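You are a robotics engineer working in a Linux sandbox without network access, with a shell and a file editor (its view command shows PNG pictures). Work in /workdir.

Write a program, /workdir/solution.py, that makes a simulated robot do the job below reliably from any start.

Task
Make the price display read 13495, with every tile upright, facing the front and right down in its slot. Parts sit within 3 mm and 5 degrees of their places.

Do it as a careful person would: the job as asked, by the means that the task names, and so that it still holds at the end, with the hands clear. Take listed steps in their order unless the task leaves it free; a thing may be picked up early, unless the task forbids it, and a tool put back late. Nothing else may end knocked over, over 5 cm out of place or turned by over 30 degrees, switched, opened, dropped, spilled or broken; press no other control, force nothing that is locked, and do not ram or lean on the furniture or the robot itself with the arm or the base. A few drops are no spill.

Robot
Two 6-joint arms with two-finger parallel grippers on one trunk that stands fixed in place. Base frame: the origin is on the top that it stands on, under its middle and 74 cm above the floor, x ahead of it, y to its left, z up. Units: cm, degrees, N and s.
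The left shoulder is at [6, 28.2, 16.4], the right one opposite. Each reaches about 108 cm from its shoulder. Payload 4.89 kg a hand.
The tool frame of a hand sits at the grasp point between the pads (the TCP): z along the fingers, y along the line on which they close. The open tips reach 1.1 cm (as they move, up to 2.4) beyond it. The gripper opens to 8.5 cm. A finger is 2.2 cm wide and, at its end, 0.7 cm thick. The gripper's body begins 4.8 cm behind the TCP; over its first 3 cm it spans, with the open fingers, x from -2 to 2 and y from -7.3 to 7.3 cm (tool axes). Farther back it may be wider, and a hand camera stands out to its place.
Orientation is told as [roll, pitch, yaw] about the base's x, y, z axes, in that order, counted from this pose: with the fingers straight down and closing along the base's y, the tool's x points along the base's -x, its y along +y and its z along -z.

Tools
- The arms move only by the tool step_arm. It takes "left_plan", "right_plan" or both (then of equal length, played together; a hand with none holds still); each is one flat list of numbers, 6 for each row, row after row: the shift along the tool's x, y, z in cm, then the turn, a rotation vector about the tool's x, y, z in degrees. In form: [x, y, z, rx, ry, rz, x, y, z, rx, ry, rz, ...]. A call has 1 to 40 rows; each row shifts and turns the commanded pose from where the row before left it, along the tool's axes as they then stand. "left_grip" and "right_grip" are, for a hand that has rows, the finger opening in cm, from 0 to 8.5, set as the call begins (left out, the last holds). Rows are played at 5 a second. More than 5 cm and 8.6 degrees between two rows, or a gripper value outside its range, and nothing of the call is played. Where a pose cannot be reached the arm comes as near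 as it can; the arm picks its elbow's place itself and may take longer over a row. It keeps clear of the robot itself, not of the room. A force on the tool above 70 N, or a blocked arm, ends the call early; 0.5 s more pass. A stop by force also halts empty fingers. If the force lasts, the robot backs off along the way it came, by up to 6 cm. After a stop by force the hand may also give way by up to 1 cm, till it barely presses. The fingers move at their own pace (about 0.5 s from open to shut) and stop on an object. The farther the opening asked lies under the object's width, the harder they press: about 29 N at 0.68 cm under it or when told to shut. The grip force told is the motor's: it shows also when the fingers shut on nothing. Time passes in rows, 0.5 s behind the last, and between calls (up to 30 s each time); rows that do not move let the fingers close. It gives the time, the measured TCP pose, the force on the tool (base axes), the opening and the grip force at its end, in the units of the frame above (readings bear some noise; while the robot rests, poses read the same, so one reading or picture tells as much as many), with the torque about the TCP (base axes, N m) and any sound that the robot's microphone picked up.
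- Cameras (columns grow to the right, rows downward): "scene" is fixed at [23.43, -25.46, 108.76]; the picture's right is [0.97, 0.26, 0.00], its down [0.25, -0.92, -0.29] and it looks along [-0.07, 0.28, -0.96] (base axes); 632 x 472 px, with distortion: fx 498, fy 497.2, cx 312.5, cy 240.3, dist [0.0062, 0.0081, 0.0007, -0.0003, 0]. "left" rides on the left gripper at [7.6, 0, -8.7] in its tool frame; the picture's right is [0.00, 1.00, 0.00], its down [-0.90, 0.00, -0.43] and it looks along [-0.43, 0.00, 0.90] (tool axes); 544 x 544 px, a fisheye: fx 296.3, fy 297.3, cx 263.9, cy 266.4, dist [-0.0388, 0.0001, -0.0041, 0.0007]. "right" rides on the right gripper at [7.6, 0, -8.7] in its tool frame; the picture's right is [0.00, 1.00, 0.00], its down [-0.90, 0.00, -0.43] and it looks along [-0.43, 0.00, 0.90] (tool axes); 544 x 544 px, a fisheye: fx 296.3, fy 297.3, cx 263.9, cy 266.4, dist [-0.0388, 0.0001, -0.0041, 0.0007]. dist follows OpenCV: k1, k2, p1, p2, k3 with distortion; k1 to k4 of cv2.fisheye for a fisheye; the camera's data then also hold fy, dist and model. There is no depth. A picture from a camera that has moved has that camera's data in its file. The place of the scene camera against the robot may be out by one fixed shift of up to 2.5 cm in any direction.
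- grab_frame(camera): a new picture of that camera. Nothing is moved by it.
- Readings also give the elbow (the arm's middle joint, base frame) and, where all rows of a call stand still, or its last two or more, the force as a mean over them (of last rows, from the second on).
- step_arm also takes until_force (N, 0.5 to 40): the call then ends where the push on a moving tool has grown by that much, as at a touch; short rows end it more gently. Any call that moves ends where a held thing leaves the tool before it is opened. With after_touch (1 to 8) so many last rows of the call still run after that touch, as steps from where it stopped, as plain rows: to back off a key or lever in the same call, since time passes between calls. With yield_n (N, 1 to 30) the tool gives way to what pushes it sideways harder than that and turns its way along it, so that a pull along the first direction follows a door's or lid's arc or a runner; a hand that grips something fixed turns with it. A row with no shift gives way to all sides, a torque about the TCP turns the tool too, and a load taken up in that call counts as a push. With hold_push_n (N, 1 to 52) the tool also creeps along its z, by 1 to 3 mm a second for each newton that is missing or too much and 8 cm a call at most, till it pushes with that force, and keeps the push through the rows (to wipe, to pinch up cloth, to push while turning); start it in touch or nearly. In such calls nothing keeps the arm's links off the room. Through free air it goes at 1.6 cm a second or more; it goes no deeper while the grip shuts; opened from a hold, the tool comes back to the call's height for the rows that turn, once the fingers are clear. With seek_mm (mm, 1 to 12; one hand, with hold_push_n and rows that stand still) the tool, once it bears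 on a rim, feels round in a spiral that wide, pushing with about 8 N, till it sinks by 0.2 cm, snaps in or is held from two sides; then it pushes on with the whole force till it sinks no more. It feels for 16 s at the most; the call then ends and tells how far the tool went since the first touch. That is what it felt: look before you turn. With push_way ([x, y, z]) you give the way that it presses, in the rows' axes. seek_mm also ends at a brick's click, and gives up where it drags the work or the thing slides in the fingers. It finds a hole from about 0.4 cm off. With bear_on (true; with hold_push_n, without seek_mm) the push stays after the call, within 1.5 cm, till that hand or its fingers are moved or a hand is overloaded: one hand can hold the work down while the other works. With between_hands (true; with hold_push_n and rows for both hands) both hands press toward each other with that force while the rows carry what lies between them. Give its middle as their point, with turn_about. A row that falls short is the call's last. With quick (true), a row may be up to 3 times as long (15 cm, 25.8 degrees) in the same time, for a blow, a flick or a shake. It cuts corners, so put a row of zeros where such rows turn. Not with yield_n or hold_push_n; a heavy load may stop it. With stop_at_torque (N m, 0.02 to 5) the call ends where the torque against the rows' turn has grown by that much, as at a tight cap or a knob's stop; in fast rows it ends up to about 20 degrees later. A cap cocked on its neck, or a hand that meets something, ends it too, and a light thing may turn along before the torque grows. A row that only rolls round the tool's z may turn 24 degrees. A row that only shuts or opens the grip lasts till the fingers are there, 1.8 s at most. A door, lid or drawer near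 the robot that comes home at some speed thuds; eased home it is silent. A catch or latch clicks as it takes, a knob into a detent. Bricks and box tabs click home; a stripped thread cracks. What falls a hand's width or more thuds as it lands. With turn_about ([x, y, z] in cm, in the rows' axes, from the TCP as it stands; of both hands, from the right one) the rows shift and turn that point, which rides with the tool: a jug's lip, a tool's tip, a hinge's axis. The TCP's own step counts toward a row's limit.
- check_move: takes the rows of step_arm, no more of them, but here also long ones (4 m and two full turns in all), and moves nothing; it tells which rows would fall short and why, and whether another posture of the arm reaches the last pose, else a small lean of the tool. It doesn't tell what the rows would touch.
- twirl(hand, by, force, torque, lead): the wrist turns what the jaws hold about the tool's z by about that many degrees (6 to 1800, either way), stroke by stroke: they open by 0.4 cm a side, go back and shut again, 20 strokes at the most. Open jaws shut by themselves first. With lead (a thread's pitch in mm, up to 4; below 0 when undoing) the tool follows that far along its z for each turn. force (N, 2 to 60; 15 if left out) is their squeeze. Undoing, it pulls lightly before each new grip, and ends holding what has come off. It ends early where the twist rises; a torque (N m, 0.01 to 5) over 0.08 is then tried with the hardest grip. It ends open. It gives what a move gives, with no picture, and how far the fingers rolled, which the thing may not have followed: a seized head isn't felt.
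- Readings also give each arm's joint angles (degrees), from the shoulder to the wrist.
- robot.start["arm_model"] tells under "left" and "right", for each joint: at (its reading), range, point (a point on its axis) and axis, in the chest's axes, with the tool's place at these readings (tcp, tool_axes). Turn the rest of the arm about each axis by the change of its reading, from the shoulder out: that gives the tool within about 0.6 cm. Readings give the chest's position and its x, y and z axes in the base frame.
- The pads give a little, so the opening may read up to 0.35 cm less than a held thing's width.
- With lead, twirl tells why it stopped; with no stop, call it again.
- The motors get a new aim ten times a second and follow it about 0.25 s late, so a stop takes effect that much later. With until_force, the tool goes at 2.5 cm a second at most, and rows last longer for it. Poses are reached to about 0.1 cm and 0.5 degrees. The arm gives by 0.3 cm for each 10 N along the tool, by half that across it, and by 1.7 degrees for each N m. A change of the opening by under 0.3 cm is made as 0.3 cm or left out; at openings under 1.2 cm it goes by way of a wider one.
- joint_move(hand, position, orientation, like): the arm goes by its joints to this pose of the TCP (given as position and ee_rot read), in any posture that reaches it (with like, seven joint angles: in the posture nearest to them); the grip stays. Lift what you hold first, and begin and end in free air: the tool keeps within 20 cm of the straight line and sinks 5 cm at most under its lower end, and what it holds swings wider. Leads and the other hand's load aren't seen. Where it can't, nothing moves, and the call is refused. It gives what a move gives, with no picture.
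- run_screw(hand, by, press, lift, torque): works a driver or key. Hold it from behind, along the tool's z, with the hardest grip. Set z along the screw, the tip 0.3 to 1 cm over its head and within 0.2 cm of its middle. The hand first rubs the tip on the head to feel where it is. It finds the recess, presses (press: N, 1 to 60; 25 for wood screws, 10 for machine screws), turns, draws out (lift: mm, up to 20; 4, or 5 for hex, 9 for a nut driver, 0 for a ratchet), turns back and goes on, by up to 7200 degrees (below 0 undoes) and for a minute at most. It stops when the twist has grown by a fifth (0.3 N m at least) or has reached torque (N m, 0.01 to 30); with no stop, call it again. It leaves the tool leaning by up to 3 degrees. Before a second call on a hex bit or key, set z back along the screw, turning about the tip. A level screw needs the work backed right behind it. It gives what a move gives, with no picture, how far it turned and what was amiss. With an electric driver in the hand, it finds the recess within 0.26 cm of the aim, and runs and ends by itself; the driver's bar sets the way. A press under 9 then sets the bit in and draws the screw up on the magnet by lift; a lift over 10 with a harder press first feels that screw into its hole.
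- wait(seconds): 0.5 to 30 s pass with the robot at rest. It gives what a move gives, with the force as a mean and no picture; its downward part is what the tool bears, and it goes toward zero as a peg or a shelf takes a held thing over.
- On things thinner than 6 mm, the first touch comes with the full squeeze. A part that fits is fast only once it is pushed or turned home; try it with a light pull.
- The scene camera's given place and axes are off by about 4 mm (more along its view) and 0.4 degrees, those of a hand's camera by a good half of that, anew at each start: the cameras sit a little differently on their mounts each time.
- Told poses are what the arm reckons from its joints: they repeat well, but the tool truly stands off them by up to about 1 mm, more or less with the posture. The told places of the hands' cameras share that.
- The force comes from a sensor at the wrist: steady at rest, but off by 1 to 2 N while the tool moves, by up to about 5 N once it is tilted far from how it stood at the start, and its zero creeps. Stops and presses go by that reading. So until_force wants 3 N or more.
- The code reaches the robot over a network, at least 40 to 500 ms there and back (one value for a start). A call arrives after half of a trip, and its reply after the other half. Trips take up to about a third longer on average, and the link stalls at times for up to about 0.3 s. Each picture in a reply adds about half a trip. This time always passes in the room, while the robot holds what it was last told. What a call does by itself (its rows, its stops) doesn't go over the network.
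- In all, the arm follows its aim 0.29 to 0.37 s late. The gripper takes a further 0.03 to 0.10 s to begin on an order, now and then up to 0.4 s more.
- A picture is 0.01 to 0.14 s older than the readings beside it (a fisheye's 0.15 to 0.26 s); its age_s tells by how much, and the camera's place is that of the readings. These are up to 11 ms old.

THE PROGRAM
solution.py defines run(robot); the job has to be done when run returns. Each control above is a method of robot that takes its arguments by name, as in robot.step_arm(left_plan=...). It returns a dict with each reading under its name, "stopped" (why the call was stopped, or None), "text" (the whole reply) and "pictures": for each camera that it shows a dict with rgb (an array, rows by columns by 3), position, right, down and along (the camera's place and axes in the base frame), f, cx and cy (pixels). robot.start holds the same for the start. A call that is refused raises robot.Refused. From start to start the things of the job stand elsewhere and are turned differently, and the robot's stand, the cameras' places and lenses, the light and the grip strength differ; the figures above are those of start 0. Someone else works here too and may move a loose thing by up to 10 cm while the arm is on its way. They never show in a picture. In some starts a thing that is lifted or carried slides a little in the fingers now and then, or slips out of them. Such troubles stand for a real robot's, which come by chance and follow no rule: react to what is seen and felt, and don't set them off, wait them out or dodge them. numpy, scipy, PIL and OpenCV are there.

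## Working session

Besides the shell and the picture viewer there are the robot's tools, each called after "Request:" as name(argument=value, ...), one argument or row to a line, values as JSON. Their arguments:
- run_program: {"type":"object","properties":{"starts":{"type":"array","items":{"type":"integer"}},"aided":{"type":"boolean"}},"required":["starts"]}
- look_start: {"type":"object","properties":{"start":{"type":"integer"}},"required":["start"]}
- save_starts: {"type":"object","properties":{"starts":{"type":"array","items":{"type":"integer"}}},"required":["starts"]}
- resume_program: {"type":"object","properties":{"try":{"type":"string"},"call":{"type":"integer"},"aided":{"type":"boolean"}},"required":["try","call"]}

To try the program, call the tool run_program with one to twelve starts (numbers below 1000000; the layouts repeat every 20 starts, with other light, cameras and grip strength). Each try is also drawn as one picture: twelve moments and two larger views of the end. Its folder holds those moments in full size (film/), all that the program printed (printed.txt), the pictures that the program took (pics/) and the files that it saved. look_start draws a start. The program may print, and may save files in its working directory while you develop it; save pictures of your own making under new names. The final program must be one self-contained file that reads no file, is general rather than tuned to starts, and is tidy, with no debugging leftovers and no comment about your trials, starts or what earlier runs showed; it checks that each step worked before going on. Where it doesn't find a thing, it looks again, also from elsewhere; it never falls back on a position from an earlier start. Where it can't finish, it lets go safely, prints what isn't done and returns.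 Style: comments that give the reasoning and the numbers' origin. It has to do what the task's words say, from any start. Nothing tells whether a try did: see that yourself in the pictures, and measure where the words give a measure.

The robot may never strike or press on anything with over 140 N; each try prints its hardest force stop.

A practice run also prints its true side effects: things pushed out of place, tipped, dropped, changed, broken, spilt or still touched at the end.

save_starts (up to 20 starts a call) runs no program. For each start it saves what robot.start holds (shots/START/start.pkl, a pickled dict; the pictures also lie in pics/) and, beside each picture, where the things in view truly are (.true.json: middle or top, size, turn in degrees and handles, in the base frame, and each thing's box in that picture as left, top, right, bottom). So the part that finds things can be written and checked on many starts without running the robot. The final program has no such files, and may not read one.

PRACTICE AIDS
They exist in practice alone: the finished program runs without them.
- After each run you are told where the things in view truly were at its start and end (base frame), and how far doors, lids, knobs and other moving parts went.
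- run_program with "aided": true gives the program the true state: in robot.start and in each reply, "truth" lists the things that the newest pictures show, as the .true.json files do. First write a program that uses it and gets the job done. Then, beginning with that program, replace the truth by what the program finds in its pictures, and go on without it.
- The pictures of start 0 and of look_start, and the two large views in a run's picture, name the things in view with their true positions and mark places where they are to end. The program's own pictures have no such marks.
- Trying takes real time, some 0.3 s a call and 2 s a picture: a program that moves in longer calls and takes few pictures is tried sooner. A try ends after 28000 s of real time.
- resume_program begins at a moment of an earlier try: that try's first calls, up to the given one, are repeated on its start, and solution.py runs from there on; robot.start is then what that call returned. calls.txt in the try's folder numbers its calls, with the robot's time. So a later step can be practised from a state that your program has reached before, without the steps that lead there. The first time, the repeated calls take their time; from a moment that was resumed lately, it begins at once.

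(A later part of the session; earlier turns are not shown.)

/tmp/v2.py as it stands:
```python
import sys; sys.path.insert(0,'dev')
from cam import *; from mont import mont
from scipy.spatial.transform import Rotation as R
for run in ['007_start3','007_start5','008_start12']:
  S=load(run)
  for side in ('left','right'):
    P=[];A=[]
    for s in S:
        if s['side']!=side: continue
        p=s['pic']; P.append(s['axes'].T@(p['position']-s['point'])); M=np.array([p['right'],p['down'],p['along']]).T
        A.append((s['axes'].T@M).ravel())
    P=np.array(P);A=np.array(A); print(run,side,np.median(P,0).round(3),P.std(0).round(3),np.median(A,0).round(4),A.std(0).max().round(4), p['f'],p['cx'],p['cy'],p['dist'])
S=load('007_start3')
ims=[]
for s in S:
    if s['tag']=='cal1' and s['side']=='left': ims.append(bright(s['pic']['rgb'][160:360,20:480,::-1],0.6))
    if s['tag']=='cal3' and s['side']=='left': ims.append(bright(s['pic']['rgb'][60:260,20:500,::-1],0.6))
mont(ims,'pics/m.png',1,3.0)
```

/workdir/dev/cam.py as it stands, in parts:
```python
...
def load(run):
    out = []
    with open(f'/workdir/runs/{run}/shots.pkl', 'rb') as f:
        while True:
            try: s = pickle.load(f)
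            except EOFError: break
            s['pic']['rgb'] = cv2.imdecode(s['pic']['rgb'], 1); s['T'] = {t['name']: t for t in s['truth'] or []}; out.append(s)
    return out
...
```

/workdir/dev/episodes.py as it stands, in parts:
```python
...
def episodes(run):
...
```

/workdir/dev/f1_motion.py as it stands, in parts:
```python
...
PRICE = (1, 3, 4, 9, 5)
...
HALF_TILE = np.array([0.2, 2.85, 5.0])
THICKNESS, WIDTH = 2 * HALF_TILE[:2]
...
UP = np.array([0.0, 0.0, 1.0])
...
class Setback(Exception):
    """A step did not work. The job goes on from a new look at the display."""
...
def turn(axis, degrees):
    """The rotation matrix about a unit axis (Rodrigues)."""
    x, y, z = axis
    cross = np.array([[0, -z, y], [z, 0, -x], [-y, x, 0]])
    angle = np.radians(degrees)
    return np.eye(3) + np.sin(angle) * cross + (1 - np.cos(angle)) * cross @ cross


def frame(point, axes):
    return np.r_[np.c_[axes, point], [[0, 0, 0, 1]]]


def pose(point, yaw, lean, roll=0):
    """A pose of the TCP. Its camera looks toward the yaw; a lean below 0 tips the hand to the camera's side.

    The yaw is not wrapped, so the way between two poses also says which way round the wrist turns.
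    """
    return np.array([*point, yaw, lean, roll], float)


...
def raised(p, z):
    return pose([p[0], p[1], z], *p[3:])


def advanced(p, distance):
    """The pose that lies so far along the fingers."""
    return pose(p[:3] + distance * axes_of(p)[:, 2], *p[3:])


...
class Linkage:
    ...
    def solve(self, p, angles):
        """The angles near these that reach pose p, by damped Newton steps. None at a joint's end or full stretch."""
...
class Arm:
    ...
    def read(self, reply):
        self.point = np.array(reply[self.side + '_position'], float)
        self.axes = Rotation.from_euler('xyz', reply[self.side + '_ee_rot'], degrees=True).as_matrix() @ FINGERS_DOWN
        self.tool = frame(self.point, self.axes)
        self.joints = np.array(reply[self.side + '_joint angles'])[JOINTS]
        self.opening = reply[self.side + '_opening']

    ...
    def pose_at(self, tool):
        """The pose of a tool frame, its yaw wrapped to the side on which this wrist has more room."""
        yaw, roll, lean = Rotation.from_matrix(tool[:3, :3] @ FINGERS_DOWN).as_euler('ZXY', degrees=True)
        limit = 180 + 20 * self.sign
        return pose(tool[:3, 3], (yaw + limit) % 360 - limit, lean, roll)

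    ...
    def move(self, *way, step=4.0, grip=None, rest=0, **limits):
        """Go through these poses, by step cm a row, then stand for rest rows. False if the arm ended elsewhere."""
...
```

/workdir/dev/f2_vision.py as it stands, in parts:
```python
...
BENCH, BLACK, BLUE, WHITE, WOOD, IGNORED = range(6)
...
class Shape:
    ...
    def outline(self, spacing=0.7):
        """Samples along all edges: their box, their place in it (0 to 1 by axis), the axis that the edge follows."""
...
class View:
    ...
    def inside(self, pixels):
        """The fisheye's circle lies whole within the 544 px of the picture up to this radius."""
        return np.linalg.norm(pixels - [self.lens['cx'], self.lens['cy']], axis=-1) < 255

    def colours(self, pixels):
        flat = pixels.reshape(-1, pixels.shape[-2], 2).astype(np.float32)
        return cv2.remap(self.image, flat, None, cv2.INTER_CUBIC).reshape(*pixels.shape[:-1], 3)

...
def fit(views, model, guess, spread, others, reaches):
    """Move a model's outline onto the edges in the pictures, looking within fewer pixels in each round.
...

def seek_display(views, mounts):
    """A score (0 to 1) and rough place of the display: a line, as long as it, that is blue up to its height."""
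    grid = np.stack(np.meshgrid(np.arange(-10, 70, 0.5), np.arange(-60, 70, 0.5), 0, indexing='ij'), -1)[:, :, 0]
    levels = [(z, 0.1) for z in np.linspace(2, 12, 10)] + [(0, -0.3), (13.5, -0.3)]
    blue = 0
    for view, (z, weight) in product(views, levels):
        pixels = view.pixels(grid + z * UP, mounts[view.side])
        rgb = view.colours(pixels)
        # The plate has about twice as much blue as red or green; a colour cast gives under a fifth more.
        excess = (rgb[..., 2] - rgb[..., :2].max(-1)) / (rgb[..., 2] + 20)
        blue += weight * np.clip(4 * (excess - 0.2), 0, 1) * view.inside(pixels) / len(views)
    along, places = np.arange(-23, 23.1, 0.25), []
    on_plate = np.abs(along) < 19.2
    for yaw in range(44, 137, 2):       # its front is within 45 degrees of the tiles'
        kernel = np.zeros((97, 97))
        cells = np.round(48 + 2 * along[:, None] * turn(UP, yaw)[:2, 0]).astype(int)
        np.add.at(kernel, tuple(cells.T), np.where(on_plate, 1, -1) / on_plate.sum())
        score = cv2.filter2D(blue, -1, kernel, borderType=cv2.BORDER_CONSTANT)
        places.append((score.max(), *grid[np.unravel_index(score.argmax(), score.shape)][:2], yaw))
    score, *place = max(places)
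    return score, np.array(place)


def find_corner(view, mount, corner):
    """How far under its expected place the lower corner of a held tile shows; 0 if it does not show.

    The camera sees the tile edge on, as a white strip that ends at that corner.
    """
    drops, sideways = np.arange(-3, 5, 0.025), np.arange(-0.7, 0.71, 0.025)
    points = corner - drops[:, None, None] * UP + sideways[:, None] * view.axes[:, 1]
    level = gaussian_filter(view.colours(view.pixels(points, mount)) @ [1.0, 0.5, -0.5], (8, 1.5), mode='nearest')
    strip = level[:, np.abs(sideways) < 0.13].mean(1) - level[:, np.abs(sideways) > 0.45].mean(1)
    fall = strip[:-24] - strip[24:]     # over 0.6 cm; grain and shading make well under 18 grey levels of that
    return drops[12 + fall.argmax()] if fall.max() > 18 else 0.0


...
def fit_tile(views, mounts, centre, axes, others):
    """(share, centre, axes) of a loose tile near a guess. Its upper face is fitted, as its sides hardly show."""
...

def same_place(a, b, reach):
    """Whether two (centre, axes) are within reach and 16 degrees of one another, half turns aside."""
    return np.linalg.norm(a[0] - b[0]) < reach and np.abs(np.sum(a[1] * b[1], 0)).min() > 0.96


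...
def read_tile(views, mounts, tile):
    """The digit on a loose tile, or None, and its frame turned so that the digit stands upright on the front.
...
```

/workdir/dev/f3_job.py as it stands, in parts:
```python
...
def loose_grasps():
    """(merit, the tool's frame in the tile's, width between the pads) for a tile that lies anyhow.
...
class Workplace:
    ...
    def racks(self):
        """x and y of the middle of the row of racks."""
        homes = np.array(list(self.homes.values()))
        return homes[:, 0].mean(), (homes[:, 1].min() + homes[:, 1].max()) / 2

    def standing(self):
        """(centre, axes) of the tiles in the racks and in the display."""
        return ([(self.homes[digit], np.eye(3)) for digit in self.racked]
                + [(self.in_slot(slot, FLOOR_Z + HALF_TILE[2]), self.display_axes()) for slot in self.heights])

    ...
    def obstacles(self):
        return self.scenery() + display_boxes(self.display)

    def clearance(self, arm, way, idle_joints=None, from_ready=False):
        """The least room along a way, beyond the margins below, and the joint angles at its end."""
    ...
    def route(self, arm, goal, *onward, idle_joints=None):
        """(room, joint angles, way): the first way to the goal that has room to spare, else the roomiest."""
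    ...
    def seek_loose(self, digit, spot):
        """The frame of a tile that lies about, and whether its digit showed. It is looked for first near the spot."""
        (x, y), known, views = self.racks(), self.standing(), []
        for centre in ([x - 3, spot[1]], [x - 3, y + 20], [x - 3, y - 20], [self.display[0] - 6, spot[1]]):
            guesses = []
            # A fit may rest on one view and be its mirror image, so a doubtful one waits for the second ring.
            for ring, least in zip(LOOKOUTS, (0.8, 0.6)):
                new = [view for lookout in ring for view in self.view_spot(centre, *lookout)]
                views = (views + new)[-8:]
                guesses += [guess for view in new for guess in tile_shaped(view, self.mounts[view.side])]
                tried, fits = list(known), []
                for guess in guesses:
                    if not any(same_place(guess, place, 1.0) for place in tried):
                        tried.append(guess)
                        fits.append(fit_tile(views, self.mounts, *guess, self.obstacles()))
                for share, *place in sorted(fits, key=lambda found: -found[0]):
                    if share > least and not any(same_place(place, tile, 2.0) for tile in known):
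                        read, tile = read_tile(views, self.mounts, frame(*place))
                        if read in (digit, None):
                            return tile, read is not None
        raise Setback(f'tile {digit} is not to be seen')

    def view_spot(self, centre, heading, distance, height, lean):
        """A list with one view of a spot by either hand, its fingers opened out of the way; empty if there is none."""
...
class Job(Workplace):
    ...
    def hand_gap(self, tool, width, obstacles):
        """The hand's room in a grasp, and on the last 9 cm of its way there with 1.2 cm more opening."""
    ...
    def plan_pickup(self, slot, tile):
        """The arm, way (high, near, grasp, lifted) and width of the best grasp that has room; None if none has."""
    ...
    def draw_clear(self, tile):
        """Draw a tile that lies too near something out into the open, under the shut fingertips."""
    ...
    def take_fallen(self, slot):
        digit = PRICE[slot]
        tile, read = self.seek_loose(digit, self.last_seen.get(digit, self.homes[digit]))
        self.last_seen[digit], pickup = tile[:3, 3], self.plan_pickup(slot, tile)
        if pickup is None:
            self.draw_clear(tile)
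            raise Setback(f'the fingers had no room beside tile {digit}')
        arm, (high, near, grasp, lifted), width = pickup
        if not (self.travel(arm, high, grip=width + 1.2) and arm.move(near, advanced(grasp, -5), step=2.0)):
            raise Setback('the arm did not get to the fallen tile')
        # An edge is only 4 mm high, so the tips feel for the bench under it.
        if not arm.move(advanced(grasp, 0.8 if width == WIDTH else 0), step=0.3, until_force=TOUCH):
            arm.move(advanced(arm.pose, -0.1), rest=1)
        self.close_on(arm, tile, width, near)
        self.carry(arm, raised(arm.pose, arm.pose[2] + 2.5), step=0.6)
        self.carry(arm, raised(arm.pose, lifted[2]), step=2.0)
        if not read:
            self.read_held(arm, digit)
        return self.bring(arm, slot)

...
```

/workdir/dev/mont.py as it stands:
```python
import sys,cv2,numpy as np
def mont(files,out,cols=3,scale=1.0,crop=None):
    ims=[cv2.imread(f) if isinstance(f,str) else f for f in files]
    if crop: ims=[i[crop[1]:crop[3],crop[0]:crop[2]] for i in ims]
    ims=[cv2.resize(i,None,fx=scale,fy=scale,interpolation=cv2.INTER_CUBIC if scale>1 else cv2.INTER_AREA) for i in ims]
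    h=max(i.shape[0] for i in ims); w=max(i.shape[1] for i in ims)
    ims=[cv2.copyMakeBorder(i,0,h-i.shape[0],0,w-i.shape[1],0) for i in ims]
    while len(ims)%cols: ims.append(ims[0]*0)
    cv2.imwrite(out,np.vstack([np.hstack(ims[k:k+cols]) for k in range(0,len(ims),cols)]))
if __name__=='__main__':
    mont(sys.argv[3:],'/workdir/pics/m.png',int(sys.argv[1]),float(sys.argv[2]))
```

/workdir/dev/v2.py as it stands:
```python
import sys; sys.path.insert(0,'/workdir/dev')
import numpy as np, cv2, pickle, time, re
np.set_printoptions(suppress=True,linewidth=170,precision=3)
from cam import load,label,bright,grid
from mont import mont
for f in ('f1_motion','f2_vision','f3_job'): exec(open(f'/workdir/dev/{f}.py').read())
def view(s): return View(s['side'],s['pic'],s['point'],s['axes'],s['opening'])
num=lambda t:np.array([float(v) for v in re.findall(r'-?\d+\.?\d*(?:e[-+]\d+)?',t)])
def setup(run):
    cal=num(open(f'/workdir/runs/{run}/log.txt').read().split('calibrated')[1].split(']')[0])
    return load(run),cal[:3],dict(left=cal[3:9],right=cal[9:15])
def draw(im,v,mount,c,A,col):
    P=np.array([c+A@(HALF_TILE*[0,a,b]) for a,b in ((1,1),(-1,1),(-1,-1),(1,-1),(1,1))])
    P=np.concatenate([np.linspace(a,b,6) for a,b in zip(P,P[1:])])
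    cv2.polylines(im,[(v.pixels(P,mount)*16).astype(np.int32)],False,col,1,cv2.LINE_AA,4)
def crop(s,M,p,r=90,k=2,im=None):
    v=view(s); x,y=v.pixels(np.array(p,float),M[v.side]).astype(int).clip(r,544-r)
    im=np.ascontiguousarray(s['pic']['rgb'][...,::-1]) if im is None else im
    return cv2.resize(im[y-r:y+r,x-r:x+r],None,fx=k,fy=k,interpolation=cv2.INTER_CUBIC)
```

```bash
cd /workdir && cp -r dev/f1_motion.py dev/f2_vision.py dev/f3_job.py /tmp/ && python - <<'E'
p='/workdir/dev/f2_vision.py'; s=open(p).read()
old=s[s.index('def seek_display(views, mounts):'):s.index('def find_corner(')]
new='''def bench_grid(xs, ys):
    return np.stack(np.meshgrid(xs, ys, 0, indexing='ij'), -1)[:, :, 0]


def seek_line(grid, weights, half, yaws):
    """(score, x, y, yaw) of the line, 2 * half long, with the most weight on it and the least just beyond it."""
    cell = grid[1, 0, 0] - grid[0, 0, 0]
    along, middle, lines = np.arange(-1.2 * half, 1.2 * half, cell / 2), int(1.2 * half / cell) + 2, []
    on_line = np.abs(along) < half
    for yaw in yaws:
        kernel = np.zeros((2 * middle + 1, 2 * middle + 1))
        cells = np.round(middle + along[:, None] * turn(UP, yaw)[:2, 0] / cell).astype(int)
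        np.add.at(kernel, tuple(cells.T), np.where(on_line, 1, -1) / on_line.sum())
        score = cv2.filter2D(weights, -1, kernel, borderType=cv2.BORDER_CONSTANT)
        lines.append((score.max(), *grid[np.unravel_index(score.argmax(), score.shape)][:2], yaw))
    return max(lines)


def seek_display(views, mounts):
    """A score (0 to 1) and rough place of the display: a line, as long as it, that is blue up to its height."""
    grid, blue = bench_grid(np.arange(-10, 70, 0.5), np.arange(-60, 70, 0.5)), 0
    levels = [(z, 0.1) for z in np.linspace(2, 12, 10)] + [(0, -0.3), (13.5, -0.3)]
    for view, (z, weight) in product(views, levels):
        pixels = view.pixels(grid + z * UP, mounts[view.side])
        rgb = view.colours(pixels)
        # The plate has about twice as much blue as red or green; a colour cast gives under a fifth more.
        excess = (rgb[..., 2] - rgb[..., :2].max(-1)) / (rgb[..., 2] + 20)
        blue += weight * np.clip(4 * (excess - 0.2), 0, 1) * view.inside(pixels) / len(views)
    score, *place = seek_line(grid, blue, 19.2, range(44, 137, 2))      # its front is within 45 degrees of the tiles'
    return score, np.array(place)


'''
s=s.replace(old,new)
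old='def same_place(a, b, reach):'
new='''def fit_edgewise(views, mounts, spot, ground, others):
    """(share, centre, axes) of a tile that stands on a long edge near a spot, on a ground of this height.

    Its faces are mostly shaded or hidden, but its upper edge is a thin line that is white in all views.
    """
    def model(x):
        centre, axes = np.array([*x[:2], ground + HALF_TILE[1]]), turn(UP, x[2])[:, [1, 2, 0]]
        return [(WHITE, centre, axes, -HALF_TILE, HALF_TILE)], mounts

    grid, white = bench_grid(*(np.arange(-20, 20, 0.2) + middle for middle in spot)), 0
    for view in views:
        pixels = view.pixels(grid + (ground + WIDTH) * UP, mounts[view.side])
        grey = view.colours(pixels).min(-1)
        white += view.inside(pixels) * (grey / (np.percentile(grey, 99.5) + 1)) ** 3    # the cube dims the bench
    thin = cv2.morphologyEx(white, cv2.MORPH_TOPHAT, np.ones((7, 7)))
    line = np.array(seek_line(grid, thin, HALF_TILE[2], range(0, 180, 2))[1:])
    # An end that is in shade lets the line slide along itself by up to 2 cm.
    guesses = [line + along * turn(UP, line[2])[:, 0] for along in (-2, 0, 2)]
    x, share = max((fit(views, model, guess, [1, 1, 3], others, (6, 3, 2)) for guess in guesses), key=lambda r: r[1])
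    return share, *model(x)[0][0][1:3]


def same_place(a, b, reach):'''
s=s.replace(old,new)
open(p,'w').write(s)

p='/workdir/dev/f3_job.py'; s=open(p).read()
old=s[s.index("                tried, fits = list(known), []"):s.index("                        read, tile = read_tile(views, self.mounts, frame(*place))")]
new='''                tried, fits = list(known), []
                for guess in guesses:
                    # A ring shows the bench well for 25 cm around.
                    if np.linalg.norm(guess[0][:2] - centre) < 25 and not any(same_place(guess, t, 1.0) for t in tried):
                        tried.append(guess)
                        fits.append(fit_tile(views, self.mounts, *guess, obstacles))
                for ground in (0, 1.4) if len(views) > 1 else ():       # the bench, and the display's foot
                    fits.append(fit_edgewise(views, self.mounts, centre, ground, obstacles))
                for share, *place in sorted(fits, key=lambda found: -found[0]):
                    if share > least and not any(same_place(place, tile, 2.0) for tile in known):
'''
s=s.replace(old,new).replace("(x, y), known, views = self.racks(), self.standing(), []","(x, y), known, obstacles, views = self.racks(), self.standing(), self.obstacles(), []")
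s=s.replace('''            arm.move(advanced(arm.pose, -0.1), rest=1)''','''            arm.move(advanced(arm.pose, -0.25), rest=1)     # they swing 3 mm forward as they close''')
open(p,'w').write(s)
E
ls shots | tr '\n' ' '; pip list 2>/dev/null | grep -i "mujoco\|bullet\|ode"; nproc
cat > dev/t_seek.py <<'E'
from v2 import *
from multiprocessing import Pool
E=pickle.load(open('/workdir/dev/episodes.pkl','rb'))
def one(i):
    run,st,shots,loose=E[i]
    j=Job.__new__(Job); j.__dict__.update(st)
    V=[view(s) for s in shots]; spot=np.mean([v.point[:2] for v in V[:4]],0); it=iter(V); n=[0]
    for d,t in list(loose.items()):
        if d not in PRICE: j.racked.add(d); del loose[d]
    def vs(*a):
        n[0]+=1
        if n[0]>8: raise Setback('no')
        return [v for v in [next(it,None)] if v]
    j.view_spot=vs; d=list(loose)[-1]; t0=time.time()
    try: tile,read=j.seek_loose(d,spot)
    except Setback: return f'{i} {run} NOT SEEN {len(V)}',None
    err=min((tile[:3,3]-t['centre'] for t in loose.values()),key=np.linalg.norm)
    return f'{i} {run} {n[0]}/{len(V)} read {read} err {err.round(1)} {time.time()-t0:.1f}s'+(' BAD' if np.linalg.norm(err)>.5 else ''),tile
if __name__=='__main__':
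    R=Pool(4).map(one,range(len(E)))
    for r in R: print(r[0])
    pickle.dump([r[1] for r in R],open('/workdir/dev/found.pkl','wb'))
E
cd dev && OMP_NUM_THREADS=1 OPENBLAS_NUM_THREADS=1 python t_seek.py
```

```text
0 1 10 11 12 13 14 15 16 17 18 19 2 3 4 5 6 7 8 9 2
0 013_start1 8/4 read False err [-2.2 -0.2  2.2] 25.8s BAD
1 013_start1 4/4 read False err [ 0.1  0.  -0. ] 14.5s
2 013_start10 4/4 read False err [ 0.1 -0.  -0. ] 15.6s
3 013_start10 4/4 read False err [-0.1  0.1  0. ] 12.0s
4 013_start2 8/8 read True err [-0.1  0.  -0. ] 67.0s
5 013_start2 4/4 read False err [-0.  0. -0.] 14.1s
6 013_start3 4/4 read True err [-0.1 -0.   0. ] 14.7s
7 013_start3 8/4 read True err [ 0.1  0.1 -0.2] 21.0s
8 013_start5 4/4 read False err [0.  0.  0.1] 14.4s
9 013_start6 4/4 read False err [-0.1 -0.1 -0. ] 15.4s
10 013_start6 8/8 read True err [-0.1 -0.1  0.3] 55.3s
11 013_start7 4/4 read True err [0.  0.1 0. ] 10.7s
12 013_start7 4/4 read False err [ 0. -0.  0.] 13.0s
13 013_start9 4/4 read True err [ 0.1 -0.  -0. ] 14.0s
14 013_start9 4/4 read True err [ 0.1 -0.1  0. ] 13.0s
15 013_start9 4/4 read True err [ 0.1  0.  -0.1] 15.1s
16 014_start10 8/8 read True err [-0.1  0.1 -0. ] 50.4s
17 014_start11 4/4 read True err [-0.  -0.  -0.1] 15.7s
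18 014_start11 4/5 read True err [ 0.1 -0.1  0.3] 15.2s
19 014_start11 4/2 read True err [ 0.1 -0.  -0. ] 6.8s
20 014_start11 8/4 read False err [-14.1  11.6   4.5] 24.0s BAD
21 014_start11 4/4 read False err [-0.  -0.1  0. ] 10.6s
22 014_start12 4/4 read True err [-0.1  0.1 -0. ] 15.1s
23 014_start12 NOT SEEN 4
24 014_start16 4/4 read False err [ 0.  -0.  -0.1] 13.1s
25 014_start3 8/8 read False err [-0.1 -0.  -0. ] 53.7s
26 014_start3 8/8 read True err [-0.2 -0.  -0.1] 51.5s
27 014_start3 8/8 read True err [-0.1 -0.1 -0. ] 52.6s
28 014_start4 4/3 read False err [ 0.1 -0.1 -0.1] 10.3s
29 014_start8 4/4 read True err [ 0.1 -0.  -0. ] 15.9s
30 014_start8 4/4 read False err [ 0.2 -0.  -0. ] 14.7s
31 014_start9 8/8 read True err [ 0.1  0.1 -0. ] 69.9s
32 014_start9 4/4 read True err [-0.1 -0.1  0. ] 14.9s
33 014_start9 4/4 read True err [ 0.1 -0.1  0. ] 16.1s
34 014_start9 4/4 read False err [ 0.2 -0.1  0. ] 16.2s
35 014_start9 4/4 read False err [ 0.  -0.  -0.1] 15.8s
36 016_start40 4/4 read False err [-0. -0.  0.] 16.2s
37 016_start40 4/4 read False err [-0. -0.  0.] 13.0s
38 016_start41 4/4 read False err [ 0.2 -0.1 -0.1] 14.7s
39 016_start42 4/4 read False err [0.1 0.1 0. ] 13.7s
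40 016_start43 8/8 read True err [-0. -0. -0.] 43.9s
41 016_start44 NOT SEEN 7
42 016_start44 4/4 read False err [ 0.1  0.  -0.1] 18.1s
43 016_start45 8/8 read False err [0.1 0.  0.1] 37.3s
44 016_start46 4/4 read False err [-0.  0.  0.] 5.8s
45 016_start46 4/4 read False err [-0.  0.  0.] 13.2s
46 016_start46 4/4 read True err [ 0. -0. -0.] 10.7s
47 016_start47 4/4 read False err [ 0.1  0.1 -0.2] 10.9s
```

```bash
cd /workdir/dev && cat > t_seek2.py <<'E'
from t_seek import *
import v2, sys
ft=v2.fit_tile; fe=v2.fit_edgewise
def ft2(*a):
    r=ft(*a)
    if r[0]>.45: print('   face',len(a[0]),round(r[0],2),r[1].round(1),'from',a[2].round(1))
    return r
def fe2(*a):
    r=fe(*a); print('   edge',len(a[0]),round(r[0],2),r[1].round(1)); return r
v2.fit_tile=ft2; v2.fit_edgewise=fe2
for i in map(int,sys.argv[1:]):
    print(i,{k:t['centre'] for k,t in E[i][3].items()},np.mean([s['point'][:2] for s in E[i][2][:4]],0)); print(one(i)[0])
E
python t_seek2.py 0 20 23 41 | uniq
```

```text
0 {4: [28.0, -3.1, 3.7]} [32.558  4.168]
   face 4 0.5 [26.4 -5.1  3.1] from [26.4 -4.9  3.4]
   face 4 0.73 [25.8 -3.3  5.9] from [27.4 -3.3  5.2]
   face 4 0.57 [ 33.2 -15.4   5.5] from [ 33.4 -15.7   7. ]
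   edge 4 0.31 [33.9 -4.3  2.8]
   edge 4 0.31 [33.6  0.9  4.2]
   face 4 0.5 [26.4 -5.1  3.1] from [26.4 -4.9  3.4]
   face 4 0.73 [25.8 -3.3  5.9] from [27.4 -3.3  5.2]
   face 4 0.57 [ 33.2 -15.4   5.5] from [ 33.4 -15.7   7. ]
   edge 4 0.31 [33.9 -4.3  2.8]
   edge 4 0.31 [33.6  0.9  4.2]
0 013_start1 8/4 read False err [-2.2 -0.2  2.2] 12.3s BAD
20 {5: [32.2, -5.5, 0.2]} [37.385 19.642]
   face 4 0.62 [38.9 32.4  5.8] from [38.9 32.5  7.3]
   face 4 0.69 [18.1  6.1  4.7] from [20.5  5.4  9.5]
   edge 4 0.26 [38.8 31.8  2.8]
   edge 4 0.31 [38.8 31.7  4.2]
   face 4 0.62 [38.9 32.4  5.8] from [38.9 32.5  7.3]
   face 4 0.69 [18.1  6.1  4.7] from [20.5  5.4  9.5]
   edge 4 0.26 [38.8 31.8  2.8]
   edge 4 0.31 [38.8 31.7  4.2]
20 014_start11 8/4 read False err [-14.1  11.6   4.5] 16.8s BAD
23 {5: [26.8, 43.1, 0.2]} [42.395 19.818]
   face 4 0.72 [44.  22.3  6. ] from [44.  22.3  7.2]
   edge 4 0.27 [43.8 18.9  2.8]
   edge 4 0.19 [43.7 24.6  4.2]
   face 4 0.72 [44.  22.3  6. ] from [44.  22.3  7.2]
   edge 4 0.27 [43.8 18.9  2.8]
   edge 4 0.19 [43.7 24.6  4.2]
23 014_start12 NOT SEEN 4
41 {1: [33.9, 25.5, 6.5]} [32.615 17.038]
   face 4 0.51 [33.4  4.4  4.7] from [34.7  4.3  5.8]
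   face 4 0.52 [33.7  5.3  8.7] from [33.4  5.3  8. ]
   face 4 0.45 [34.2 25.8  7.9] from [34.2 25.8  8.5]
   face 4 0.64 [34.  25.6  6.5] from [33.6 26.   7.1]
   face 4 0.48 [33.9 -3.5  5.4] from [33.6 -3.2  6.3]
   face 4 0.48 [34.4  5.5  7.8] from [34.8  6.   8.1]
   face 4 0.59 [34.1 -3.2  5.5] from [34.  -2.7  7.1]
   edge 4 0.29 [34.2 30.   2.8]
   edge 4 0.38 [34.1 30.2  4.2]
   face 7 0.49 [34.  25.9  8.7] from [33.6 25.7  8.5]
   face 7 0.49 [34.2 25.7  7.8] from [34.2 25.8  8.5]
   face 7 0.58 [34.  25.6  6.4] from [33.6 26.   7.1]
   face 7 0.53 [33.8 -2.2  6.4] from [34.  -2.1  7.6]
   face 7 0.56 [33.9  5.3  7.4] from [34.   5.3  7.2]
   face 7 0.49 [34.3 -2.2  7.7] from [34.8 -2.1  7.4]
   edge 7 0.27 [33.8 31.   2.8]
   edge 7 0.26 [33.7 29.7  4.2]
41 016_start44 NOT SEEN 7
```

```bash
cd /workdir && python - <<'E'
p='/workdir/dev/f3_job.py'; s=open(p).read()
old=s[s.index("                    if share > least and not any(same_place(place, tile, 2.0) for tile in known):"):s.index("        raise Setback(f'tile {digit} is not to be seen')\n\n    def view_spot")]
new='''                    # The right digit on its face makes up for a part of the outline.
                    if share > least - 0.15 and not any(same_place(place, tile, 2.0) for tile in known):
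                        read, tile = read_tile(views, self.mounts, frame(*place))
                        if read == digit or (read is None and share > least):
                            return tile, read == digit
'''
s=s.replace(old,new); open(p,'w').write(s)
E
cd dev && sed -i 's/Pool(4)/Pool(2)/' t_seek.py && OMP_NUM_THREADS=1 OPENBLAS_NUM_THREADS=1 python t_seek.py | awk '{printf "%s; ", $0} END {print ""}' | sed 's/01[346]_start[0-9]* //g; s/read //g; s/err //g'
cat > t_plan.py <<'E'
from v2 import *
from multiprocessing import Pool
E=pickle.load(open('/workdir/dev/episodes.pkl','rb')); F=pickle.load(open('/workdir/dev/found.pkl','rb'))
class Fake:
    Refused=KeyError
    def __init__(s,n): s.start=pickle.load(open(f'/workdir/shots/{n%20}/start.pkl','rb'))
def job(i):
    run,st,shots,loose=E[i]; j=Job(Fake(int(run.split('start')[1]))); j.__dict__.update(st); j.moves=[]
    for d in list(loose):
        if d not in PRICE: j.racked.add(d); del loose[d]
    for a in j.arms:
        def mv(*way,a=a,**k):
            j.moves.append((a.side,way[-1].round(1),k)); a.joints=a.linkage.solve(way[-1],a.joints) if 0 else j.clearance(a,list(way))[1]; a.pose=way[-1]; a.point=way[-1][:3]; return True
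        a.move=mv; a.can_follow=lambda w:True; a.pose=a.parked; a.joints=a.parked_joints
    j.digit=list(loose)[-1]
    return j
def one(i):
    if F[i] is None: return f'{i} -'
    j=job(i); t0=time.time(); p=j.plan_pickup(PRICE.index(j.digit),F[i]); t1=time.time()-t0
    if p: return f'{i} P{p[2]} {t1:.0f}s'
    j.draw_clear(F[i]); m=[m for m in j.moves if m[1][2]<20]
    return f'\n{i} {E[i][0]} NO ROOM c {F[i][:3,3].round(1)} n {F[i][:3,0].round(2)} disp {j.display} {t1:.0f}s draw {time.time()-t0-t1:.0f}s {[(s,p.tolist()) for s,p,k in m[1:]]}\n'
if __name__=='__main__':
    print(*Pool(2).map(one,list(map(int,sys.argv[1:])) or range(len(E))),sep='; ')
E
OMP_NUM_THREADS=1 OPENBLAS_NUM_THREADS=1 python t_plan.py
```

```text
0 8/4 False [-2.2 -0.2  2.2] 12.5s BAD; 1 4/4 False [ 0.1  0.  -0. ] 11.9s; 2 4/4 False [ 0.1 -0.  -0. ] 7.7s; 3 4/4 False [-0.1  0.1  0. ] 8.1s; 4 4/8 True [-0.1  0.  -0. ] 8.2s; 5 4/4 False [-0.  0. -0.] 8.7s; 6 4/4 True [-0.1 -0.   0. ] 5.7s; 7 4/4 True [ 0.1  0.1 -0.2] 6.2s; 8 4/4 False [0.  0.  0.1] 8.5s; 9 4/4 False [-0.1 -0.1 -0. ] 8.3s; 10 8/8 True [-0.1 -0.1  0.3] 25.7s; 11 4/4 True [0.  0.1 0. ] 5.1s; 12 4/4 False [ 0. -0.  0.] 6.5s; 13 4/4 True [ 0.1 -0.  -0. ] 7.5s; 14 4/4 True [ 0.1 -0.1  0. ] 7.5s; 15 4/4 True [ 0.1  0.  -0.1] 9.2s; 16 8/8 True [-0.1  0.1 -0. ] 30.7s; 17 4/4 True [-0.  -0.  -0.1] 8.8s; 18 4/5 True [ 0.1 -0.1  0.3] 8.3s; 19 4/2 True [ 0.1 -0.  -0. ] 3.0s; 20 8/4 False [-14.1  11.6   4.5] 15.8s BAD; 21 4/4 False [-0.  -0.1  0. ] 7.2s; 22 4/4 True [-0.1  0.1 -0. ] 7.1s; 23 NOT SEEN 4; 24 4/4 False [ 0.  -0.  -0.1] 7.5s; 25 8/8 False [-0.1 -0.  -0. ] 30.4s; 26 8/8 True [-0.2 -0.  -0.1] 26.4s; 27 4/8 True [-0.1 -0.  -0. ] 4.2s; 28 4/3 False [ 0.1 -0.1 -0.1] 5.8s; 29 4/4 True [ 0.1 -0.  -0. ] 6.6s; 30 4/4 False [ 0.2 -0.  -0.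 ] 6.4s; 31 4/8 True [ 0.   0.1 -0. ] 7.6s; 32 4/4 True [-0.1 -0.1  0. ] 6.0s; 33 4/4 True [ 0.1 -0.1  0. ] 7.5s; 34 4/4 False [ 0.2 -0.1  0. ] 6.7s; 35 4/4 False [ 0.  -0.  -0.1] 7.2s; 36 4/4 False [-0. -0.  0.] 7.4s; 37 4/4 False [-0. -0.  0.] 5.9s; 38 4/4 False [ 0.2 -0.1 -0.1] 6.4s; 39 4/4 False [0.1 0.1 0. ] 5.1s; 40 4/8 True [-0. -0. -0.] 5.3s; 41 8/7 True [ 0.1  0.1 -0.1] 19.3s; 42 4/4 False [ 0.1  0.  -0.1] 6.7s; 43 8/8 False [0.1 0.  0.1] 22.2s; 44 4/4 False [-0.  0.  0.] 7.9s; 45 4/4 False [-0.  0.  0.] 9.3s; 46 4/4 True [ 0. -0. -0.] 8.7s; 47 4/4 False [ 0.1  0.1 -0.2] 8.9s; 
0 P5.7 1s; 1 P5.7 1s; 2 P5.7 1s; 
3 013_start10 NO ROOM c [23.7 43.6  0.2] n [ 0. -0. -1.] disp [17.17  8.1  95.71] 1s draw 118s []
; 4 P0.4 0s; 5 P5.7 1s; 6 P5.7 1s; 
7 013_start3 NO ROOM c [34.5 -3.2  5.5] n [1.   0.01 0.05] disp [ 18.33   3.11 103.11] 0s draw 0s []
; 8 P5.7 2s; 9 P5.7 1s; 10 P0.4 0s; 11 P5.7 1s; 12 P5.7 1s; 
13 013_start9 NO ROOM c [21.3 -5.7  1.6] n [0. 0. 1.] disp [15.34  7.05 94.39] 1s draw 0s []
; 14 P5.7 1s; 
15 013_start9 NO ROOM c [21.3 -5.7  1.5] n [0.01 0.01 1.  ] disp [15.34  7.05 94.39] 0s draw 0s []
; 16 P0.4 0s; 17 P5.7 1s; 18 P0.4 0s; 19 P5.7 2s; 20 P5.7 3s; 21 P5.7 1s; 22 P5.7 1s; 23 -; 
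24 014_start16 NO ROOM c [37.3 25.4  1.1] n [-0.04 -0.17 -0.98] disp [30.9   4.4  83.47] 1s draw 1s [('left', [37.3, 26.2, 2.4, -90.0, -20.0, 0.0]), ('left', [35.9, 36.1, 2.4, -90.0, -20.0, 0.0])]
; 
25 014_start3 NO ROOM c [ 28.8 -15.7   2.8] n [-0.99 -0.14  0.  ] disp [ 18.33   3.15 102.94] 0s draw 0s []
; 26 P0.4 0s; 
27 014_start3 NO ROOM c [ 28.8 -15.7   2.8] n [0.99 0.14 0.  ] disp [ 18.33   3.15 102.94] 0s draw 0s []
; 28 P5.7 2s; 29 P5.7 1s; 30 P5.7 1s; 31 P0.4 0s; 
32 014_start9 NO ROOM c [ 18.8 -11.1   4.3] n [0.98 0.19 0.05] disp [15.34  7.03 94.36] 0s draw 0s []
; 33 P5.7 1s; 34 P5.7 1s; 
35 014_start9 NO ROOM c [ 20.4 -11.7   2.2] n [ 0.16 -0.02 -0.99] disp [15.34  7.03 94.36] 3s draw 1s []
; 36 P5.7 1s; 37 P5.7 1s; 
38 016_start41 NO ROOM c [30.9 20.3  2. ] n [ 0.64  0.01 -0.77] disp [23.6   6.96 91.32] 1s draw 0s []
; 39 P5.7 1s; 
40 016_start43 NO ROOM c [28.6 -7.1  2.8] n [1.   0.08 0.  ] disp [ 18.36   3.16 102.99] 0s draw 0s []
; 41 P0.4 1s; 42 P5.7 2s; 
43 016_start45 NO ROOM c [36.  15.6  2.3] n [ 0.71 -0.   -0.7 ] disp [24.43 -1.2  77.04] 1s draw 0s []
; 44 P5.7 1s; 45 P5.7 2s; 46 P5.7 2s; 47 P5.7 2s
```

```bash
cd /workdir/dev && cat > t_p3.py <<'E'
from t_plan import *
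j=job(3); T=F[3]; print(T.round(2), j.racks(), {d:h for d,h in j.homes.items()}, j.racked)
ob=j.obstacles(); out=[]
for merit,grasp,width in loose_grasps():
    tool=T@grasp
    if tool[2,2]<-.57 and j.hand_gap(tool,width,ob)>.1:
        for arm in j.arms:
            g=arm.pose_at(tool); way=[raised(advanced(g,-9),24),advanced(g,-9),g,raised(g,26)]
            out.append((round(j.route(arm,*way)[0],1),arm.side,g.round()))
for o in sorted(out,key=lambda o:-o[0])[:8]: print(o)
a=j.arms[0]
for yaw in range(-180,180,30):
    print(yaw,[round(j.route(a,pose([23.7,43.6,24],yaw,l),pose([23.7,43.6,3],yaw,l))[0],1) for l in (0,-20,20,-40,40)])
E
python t_p3.py
```

```text
[[ 0.    1.   -0.01 23.74]
 [-0.   -0.01 -1.   43.59]
 [-1.    0.    0.    0.2 ]
 [ 0.    0.    0.    1.  ]] (np.float64(29.0), np.float64(10.049999999999999)) {1: array([28.8, 19.8,  5.8]), 3: array([29.2, 42.3,  5.8]), 4: array([29.2, -7.2,  5.8]), 9: array([ 29.2, -22.2,   5.8]), 5: array([28.8, 34.8,  5.8]), 2: array([ 29.2, -14.7,   5.8]), 7: array([28.8,  0.3,  5.8]), 8: array([28.8, 27.3,  5.8])} {8, 2, 7}
-180 [-inf, -inf, -inf, -inf, -inf]
-150 [-inf, -inf, -inf, -inf, -inf]
-120 [-inf, -inf, -inf, -inf, -inf]
-90 [-inf, -inf, -inf, np.float64(-6.0), -inf]
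-60 [-inf, -inf, -inf, -inf, np.float64(0.4)]
-30 [-inf, -inf, np.float64(-5.5), -inf, np.float64(-2.4)]
0 [-inf, -inf, np.float64(-5.3), -inf, np.float64(-5.4)]
30 [-inf, -inf, np.float64(-5.6), -inf, np.float64(-5.6)]
60 [-inf, -inf, np.float64(-5.7), -inf, np.float64(-5.0)]
90 [-inf, -inf, -inf, -inf, np.float64(-7.1)]
120 [-inf, -inf, -inf, np.float64(0.4), -inf]
150 [-inf, np.float64(-5.5), -inf, np.float64(-2.4), -inf]
```

```bash
cd /workdir/dev && python - <<'E'
from v2 import *
for st in (2,3,6,7,13,15,18,29):
    S=load(f'011_start{st}'); T={}; T0={}
    for s in S:
        T.update(s['T'])
        for k,t in s['T'].items(): T0.setdefault(k,t)
    d=T['price display']; rx=np.mean([t['centre'][0] for k,t in T0.items() if 'tile' in k])
    A=turn(UP,d['yaw']-90)
    print(st,'rack',round(rx,1),end=': ')
    for k,t in T.items():
        if 'tile' in k and (t.get('tilt',0)>5 or abs(t['centre'][2]-5.8)>.2):
            n,u,_=A.T@(np.array(t['centre'])-d['centre'])
            print(f"[n{n:.1f} u{u:.0f} r{t['centre'][0]-rx:.1f} tilt{t.get('tilt')} z{t.get('foot_top_z')}]",end=' ')
    print()
E
```

```text
2 rack 34.0: [n10.6 u15 r-4.2 tilt90 z[0.0, 5.7]] [n6.4 u2 r-7.4 tilt88 z[1.5, 3.3]] [n9.2 u1 r-4.6 tilt79 z[1.4, 3.7]] [n12.4 u17 r-2.5 tilt90 z[0.0, 5.7]] 
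3 rack 34.0: [n17.7 u7 r0.0 tilt12 z[1.2, 12.1]] [n22.8 u29 r0.0 tilt13 z[1.2, 12.3]] [n9.8 u-6 r-4.7 tilt59 z[0.0, 5.4]] [n9.6 u3 r-7.0 tilt98 z[0.0, 1.9]] [n7.0 u16 r-12.4 tilt78 z[0.0, 2.5]] 
6 rack 44.0: [n11.8 u13 r-1.4 tilt0 z[2.8, 12.8]] [n6.6 u-1 r-8.8 tilt90 z[0.0, 5.7]] [n27.5 u-32 r7.0 tilt90 z[0.0, 0.4]] [n9.5 u24 r-1.9 tilt24 z[0.0, 9.3]] 
7 rack 39.0: [n11.9 u14 r-0.3 tilt45 z[0.9, 12.0]] [n7.6 u21 r-2.7 tilt32 z[0.0, 8.7]] [n12.2 u-19 r-7.9 tilt90 z[0.0, 0.4]] [n10.7 u-4 r-5.7 tilt71 z[0.0, 3.6]] 
13 rack 24.0: [n5.6 u13 r-4.8 tilt93 z[0.0, 4.6]] [n14.8 u4 r4.1 tilt90 z[0.0, 0.4]] [n4.3 u9 r-6.2 tilt131 z[0.0, 6.9]] [n4.1 u-27 r-7.7 tilt90 z[0.0, 0.4]] 
15 rack 34.0: [n4.6 u3 r-6.6 tilt50 z[-0.1, 6.7]] [n6.0 u32 r-1.6 tilt90 z[2.8, 8.5]] [n7.2 u-11 r-5.7 tilt90 z[0.0, 2.6]] [n7.6 u-3 r-4.4 tilt91 z[0.0, 3.4]] [n7.3 u18 r-2.0 tilt24 z[0.0, 9.3]] 
18 rack 44.0: [n-5.9 u23 r-17.8 tilt81 z[0.0, 2.0]] [n18.8 u-14 r0.1 tilt14 z[1.2, 12.3]] [n15.3 u-30 r-6.1 tilt106 z[0.0, 3.7]] [n8.1 u19 r-4.8 tilt90 z[0.0, 3.2]] 
29 rack 29.0: [n9.2 u-4 r-4.2 tilt48 z[-0.1, 7.0]] [n9.8 u19 r-5.2 tilt68 z[0.0, 4.4]] [n9.7 u-5 r-3.7 tilt48 z[-0.1, 6.9]] [n11.7 u1 r-2.1 tilt90 z[0.0, 0.4]] [n10.4 u15 r-4.4 tilt68 z[0.0, 4.4]] 
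```

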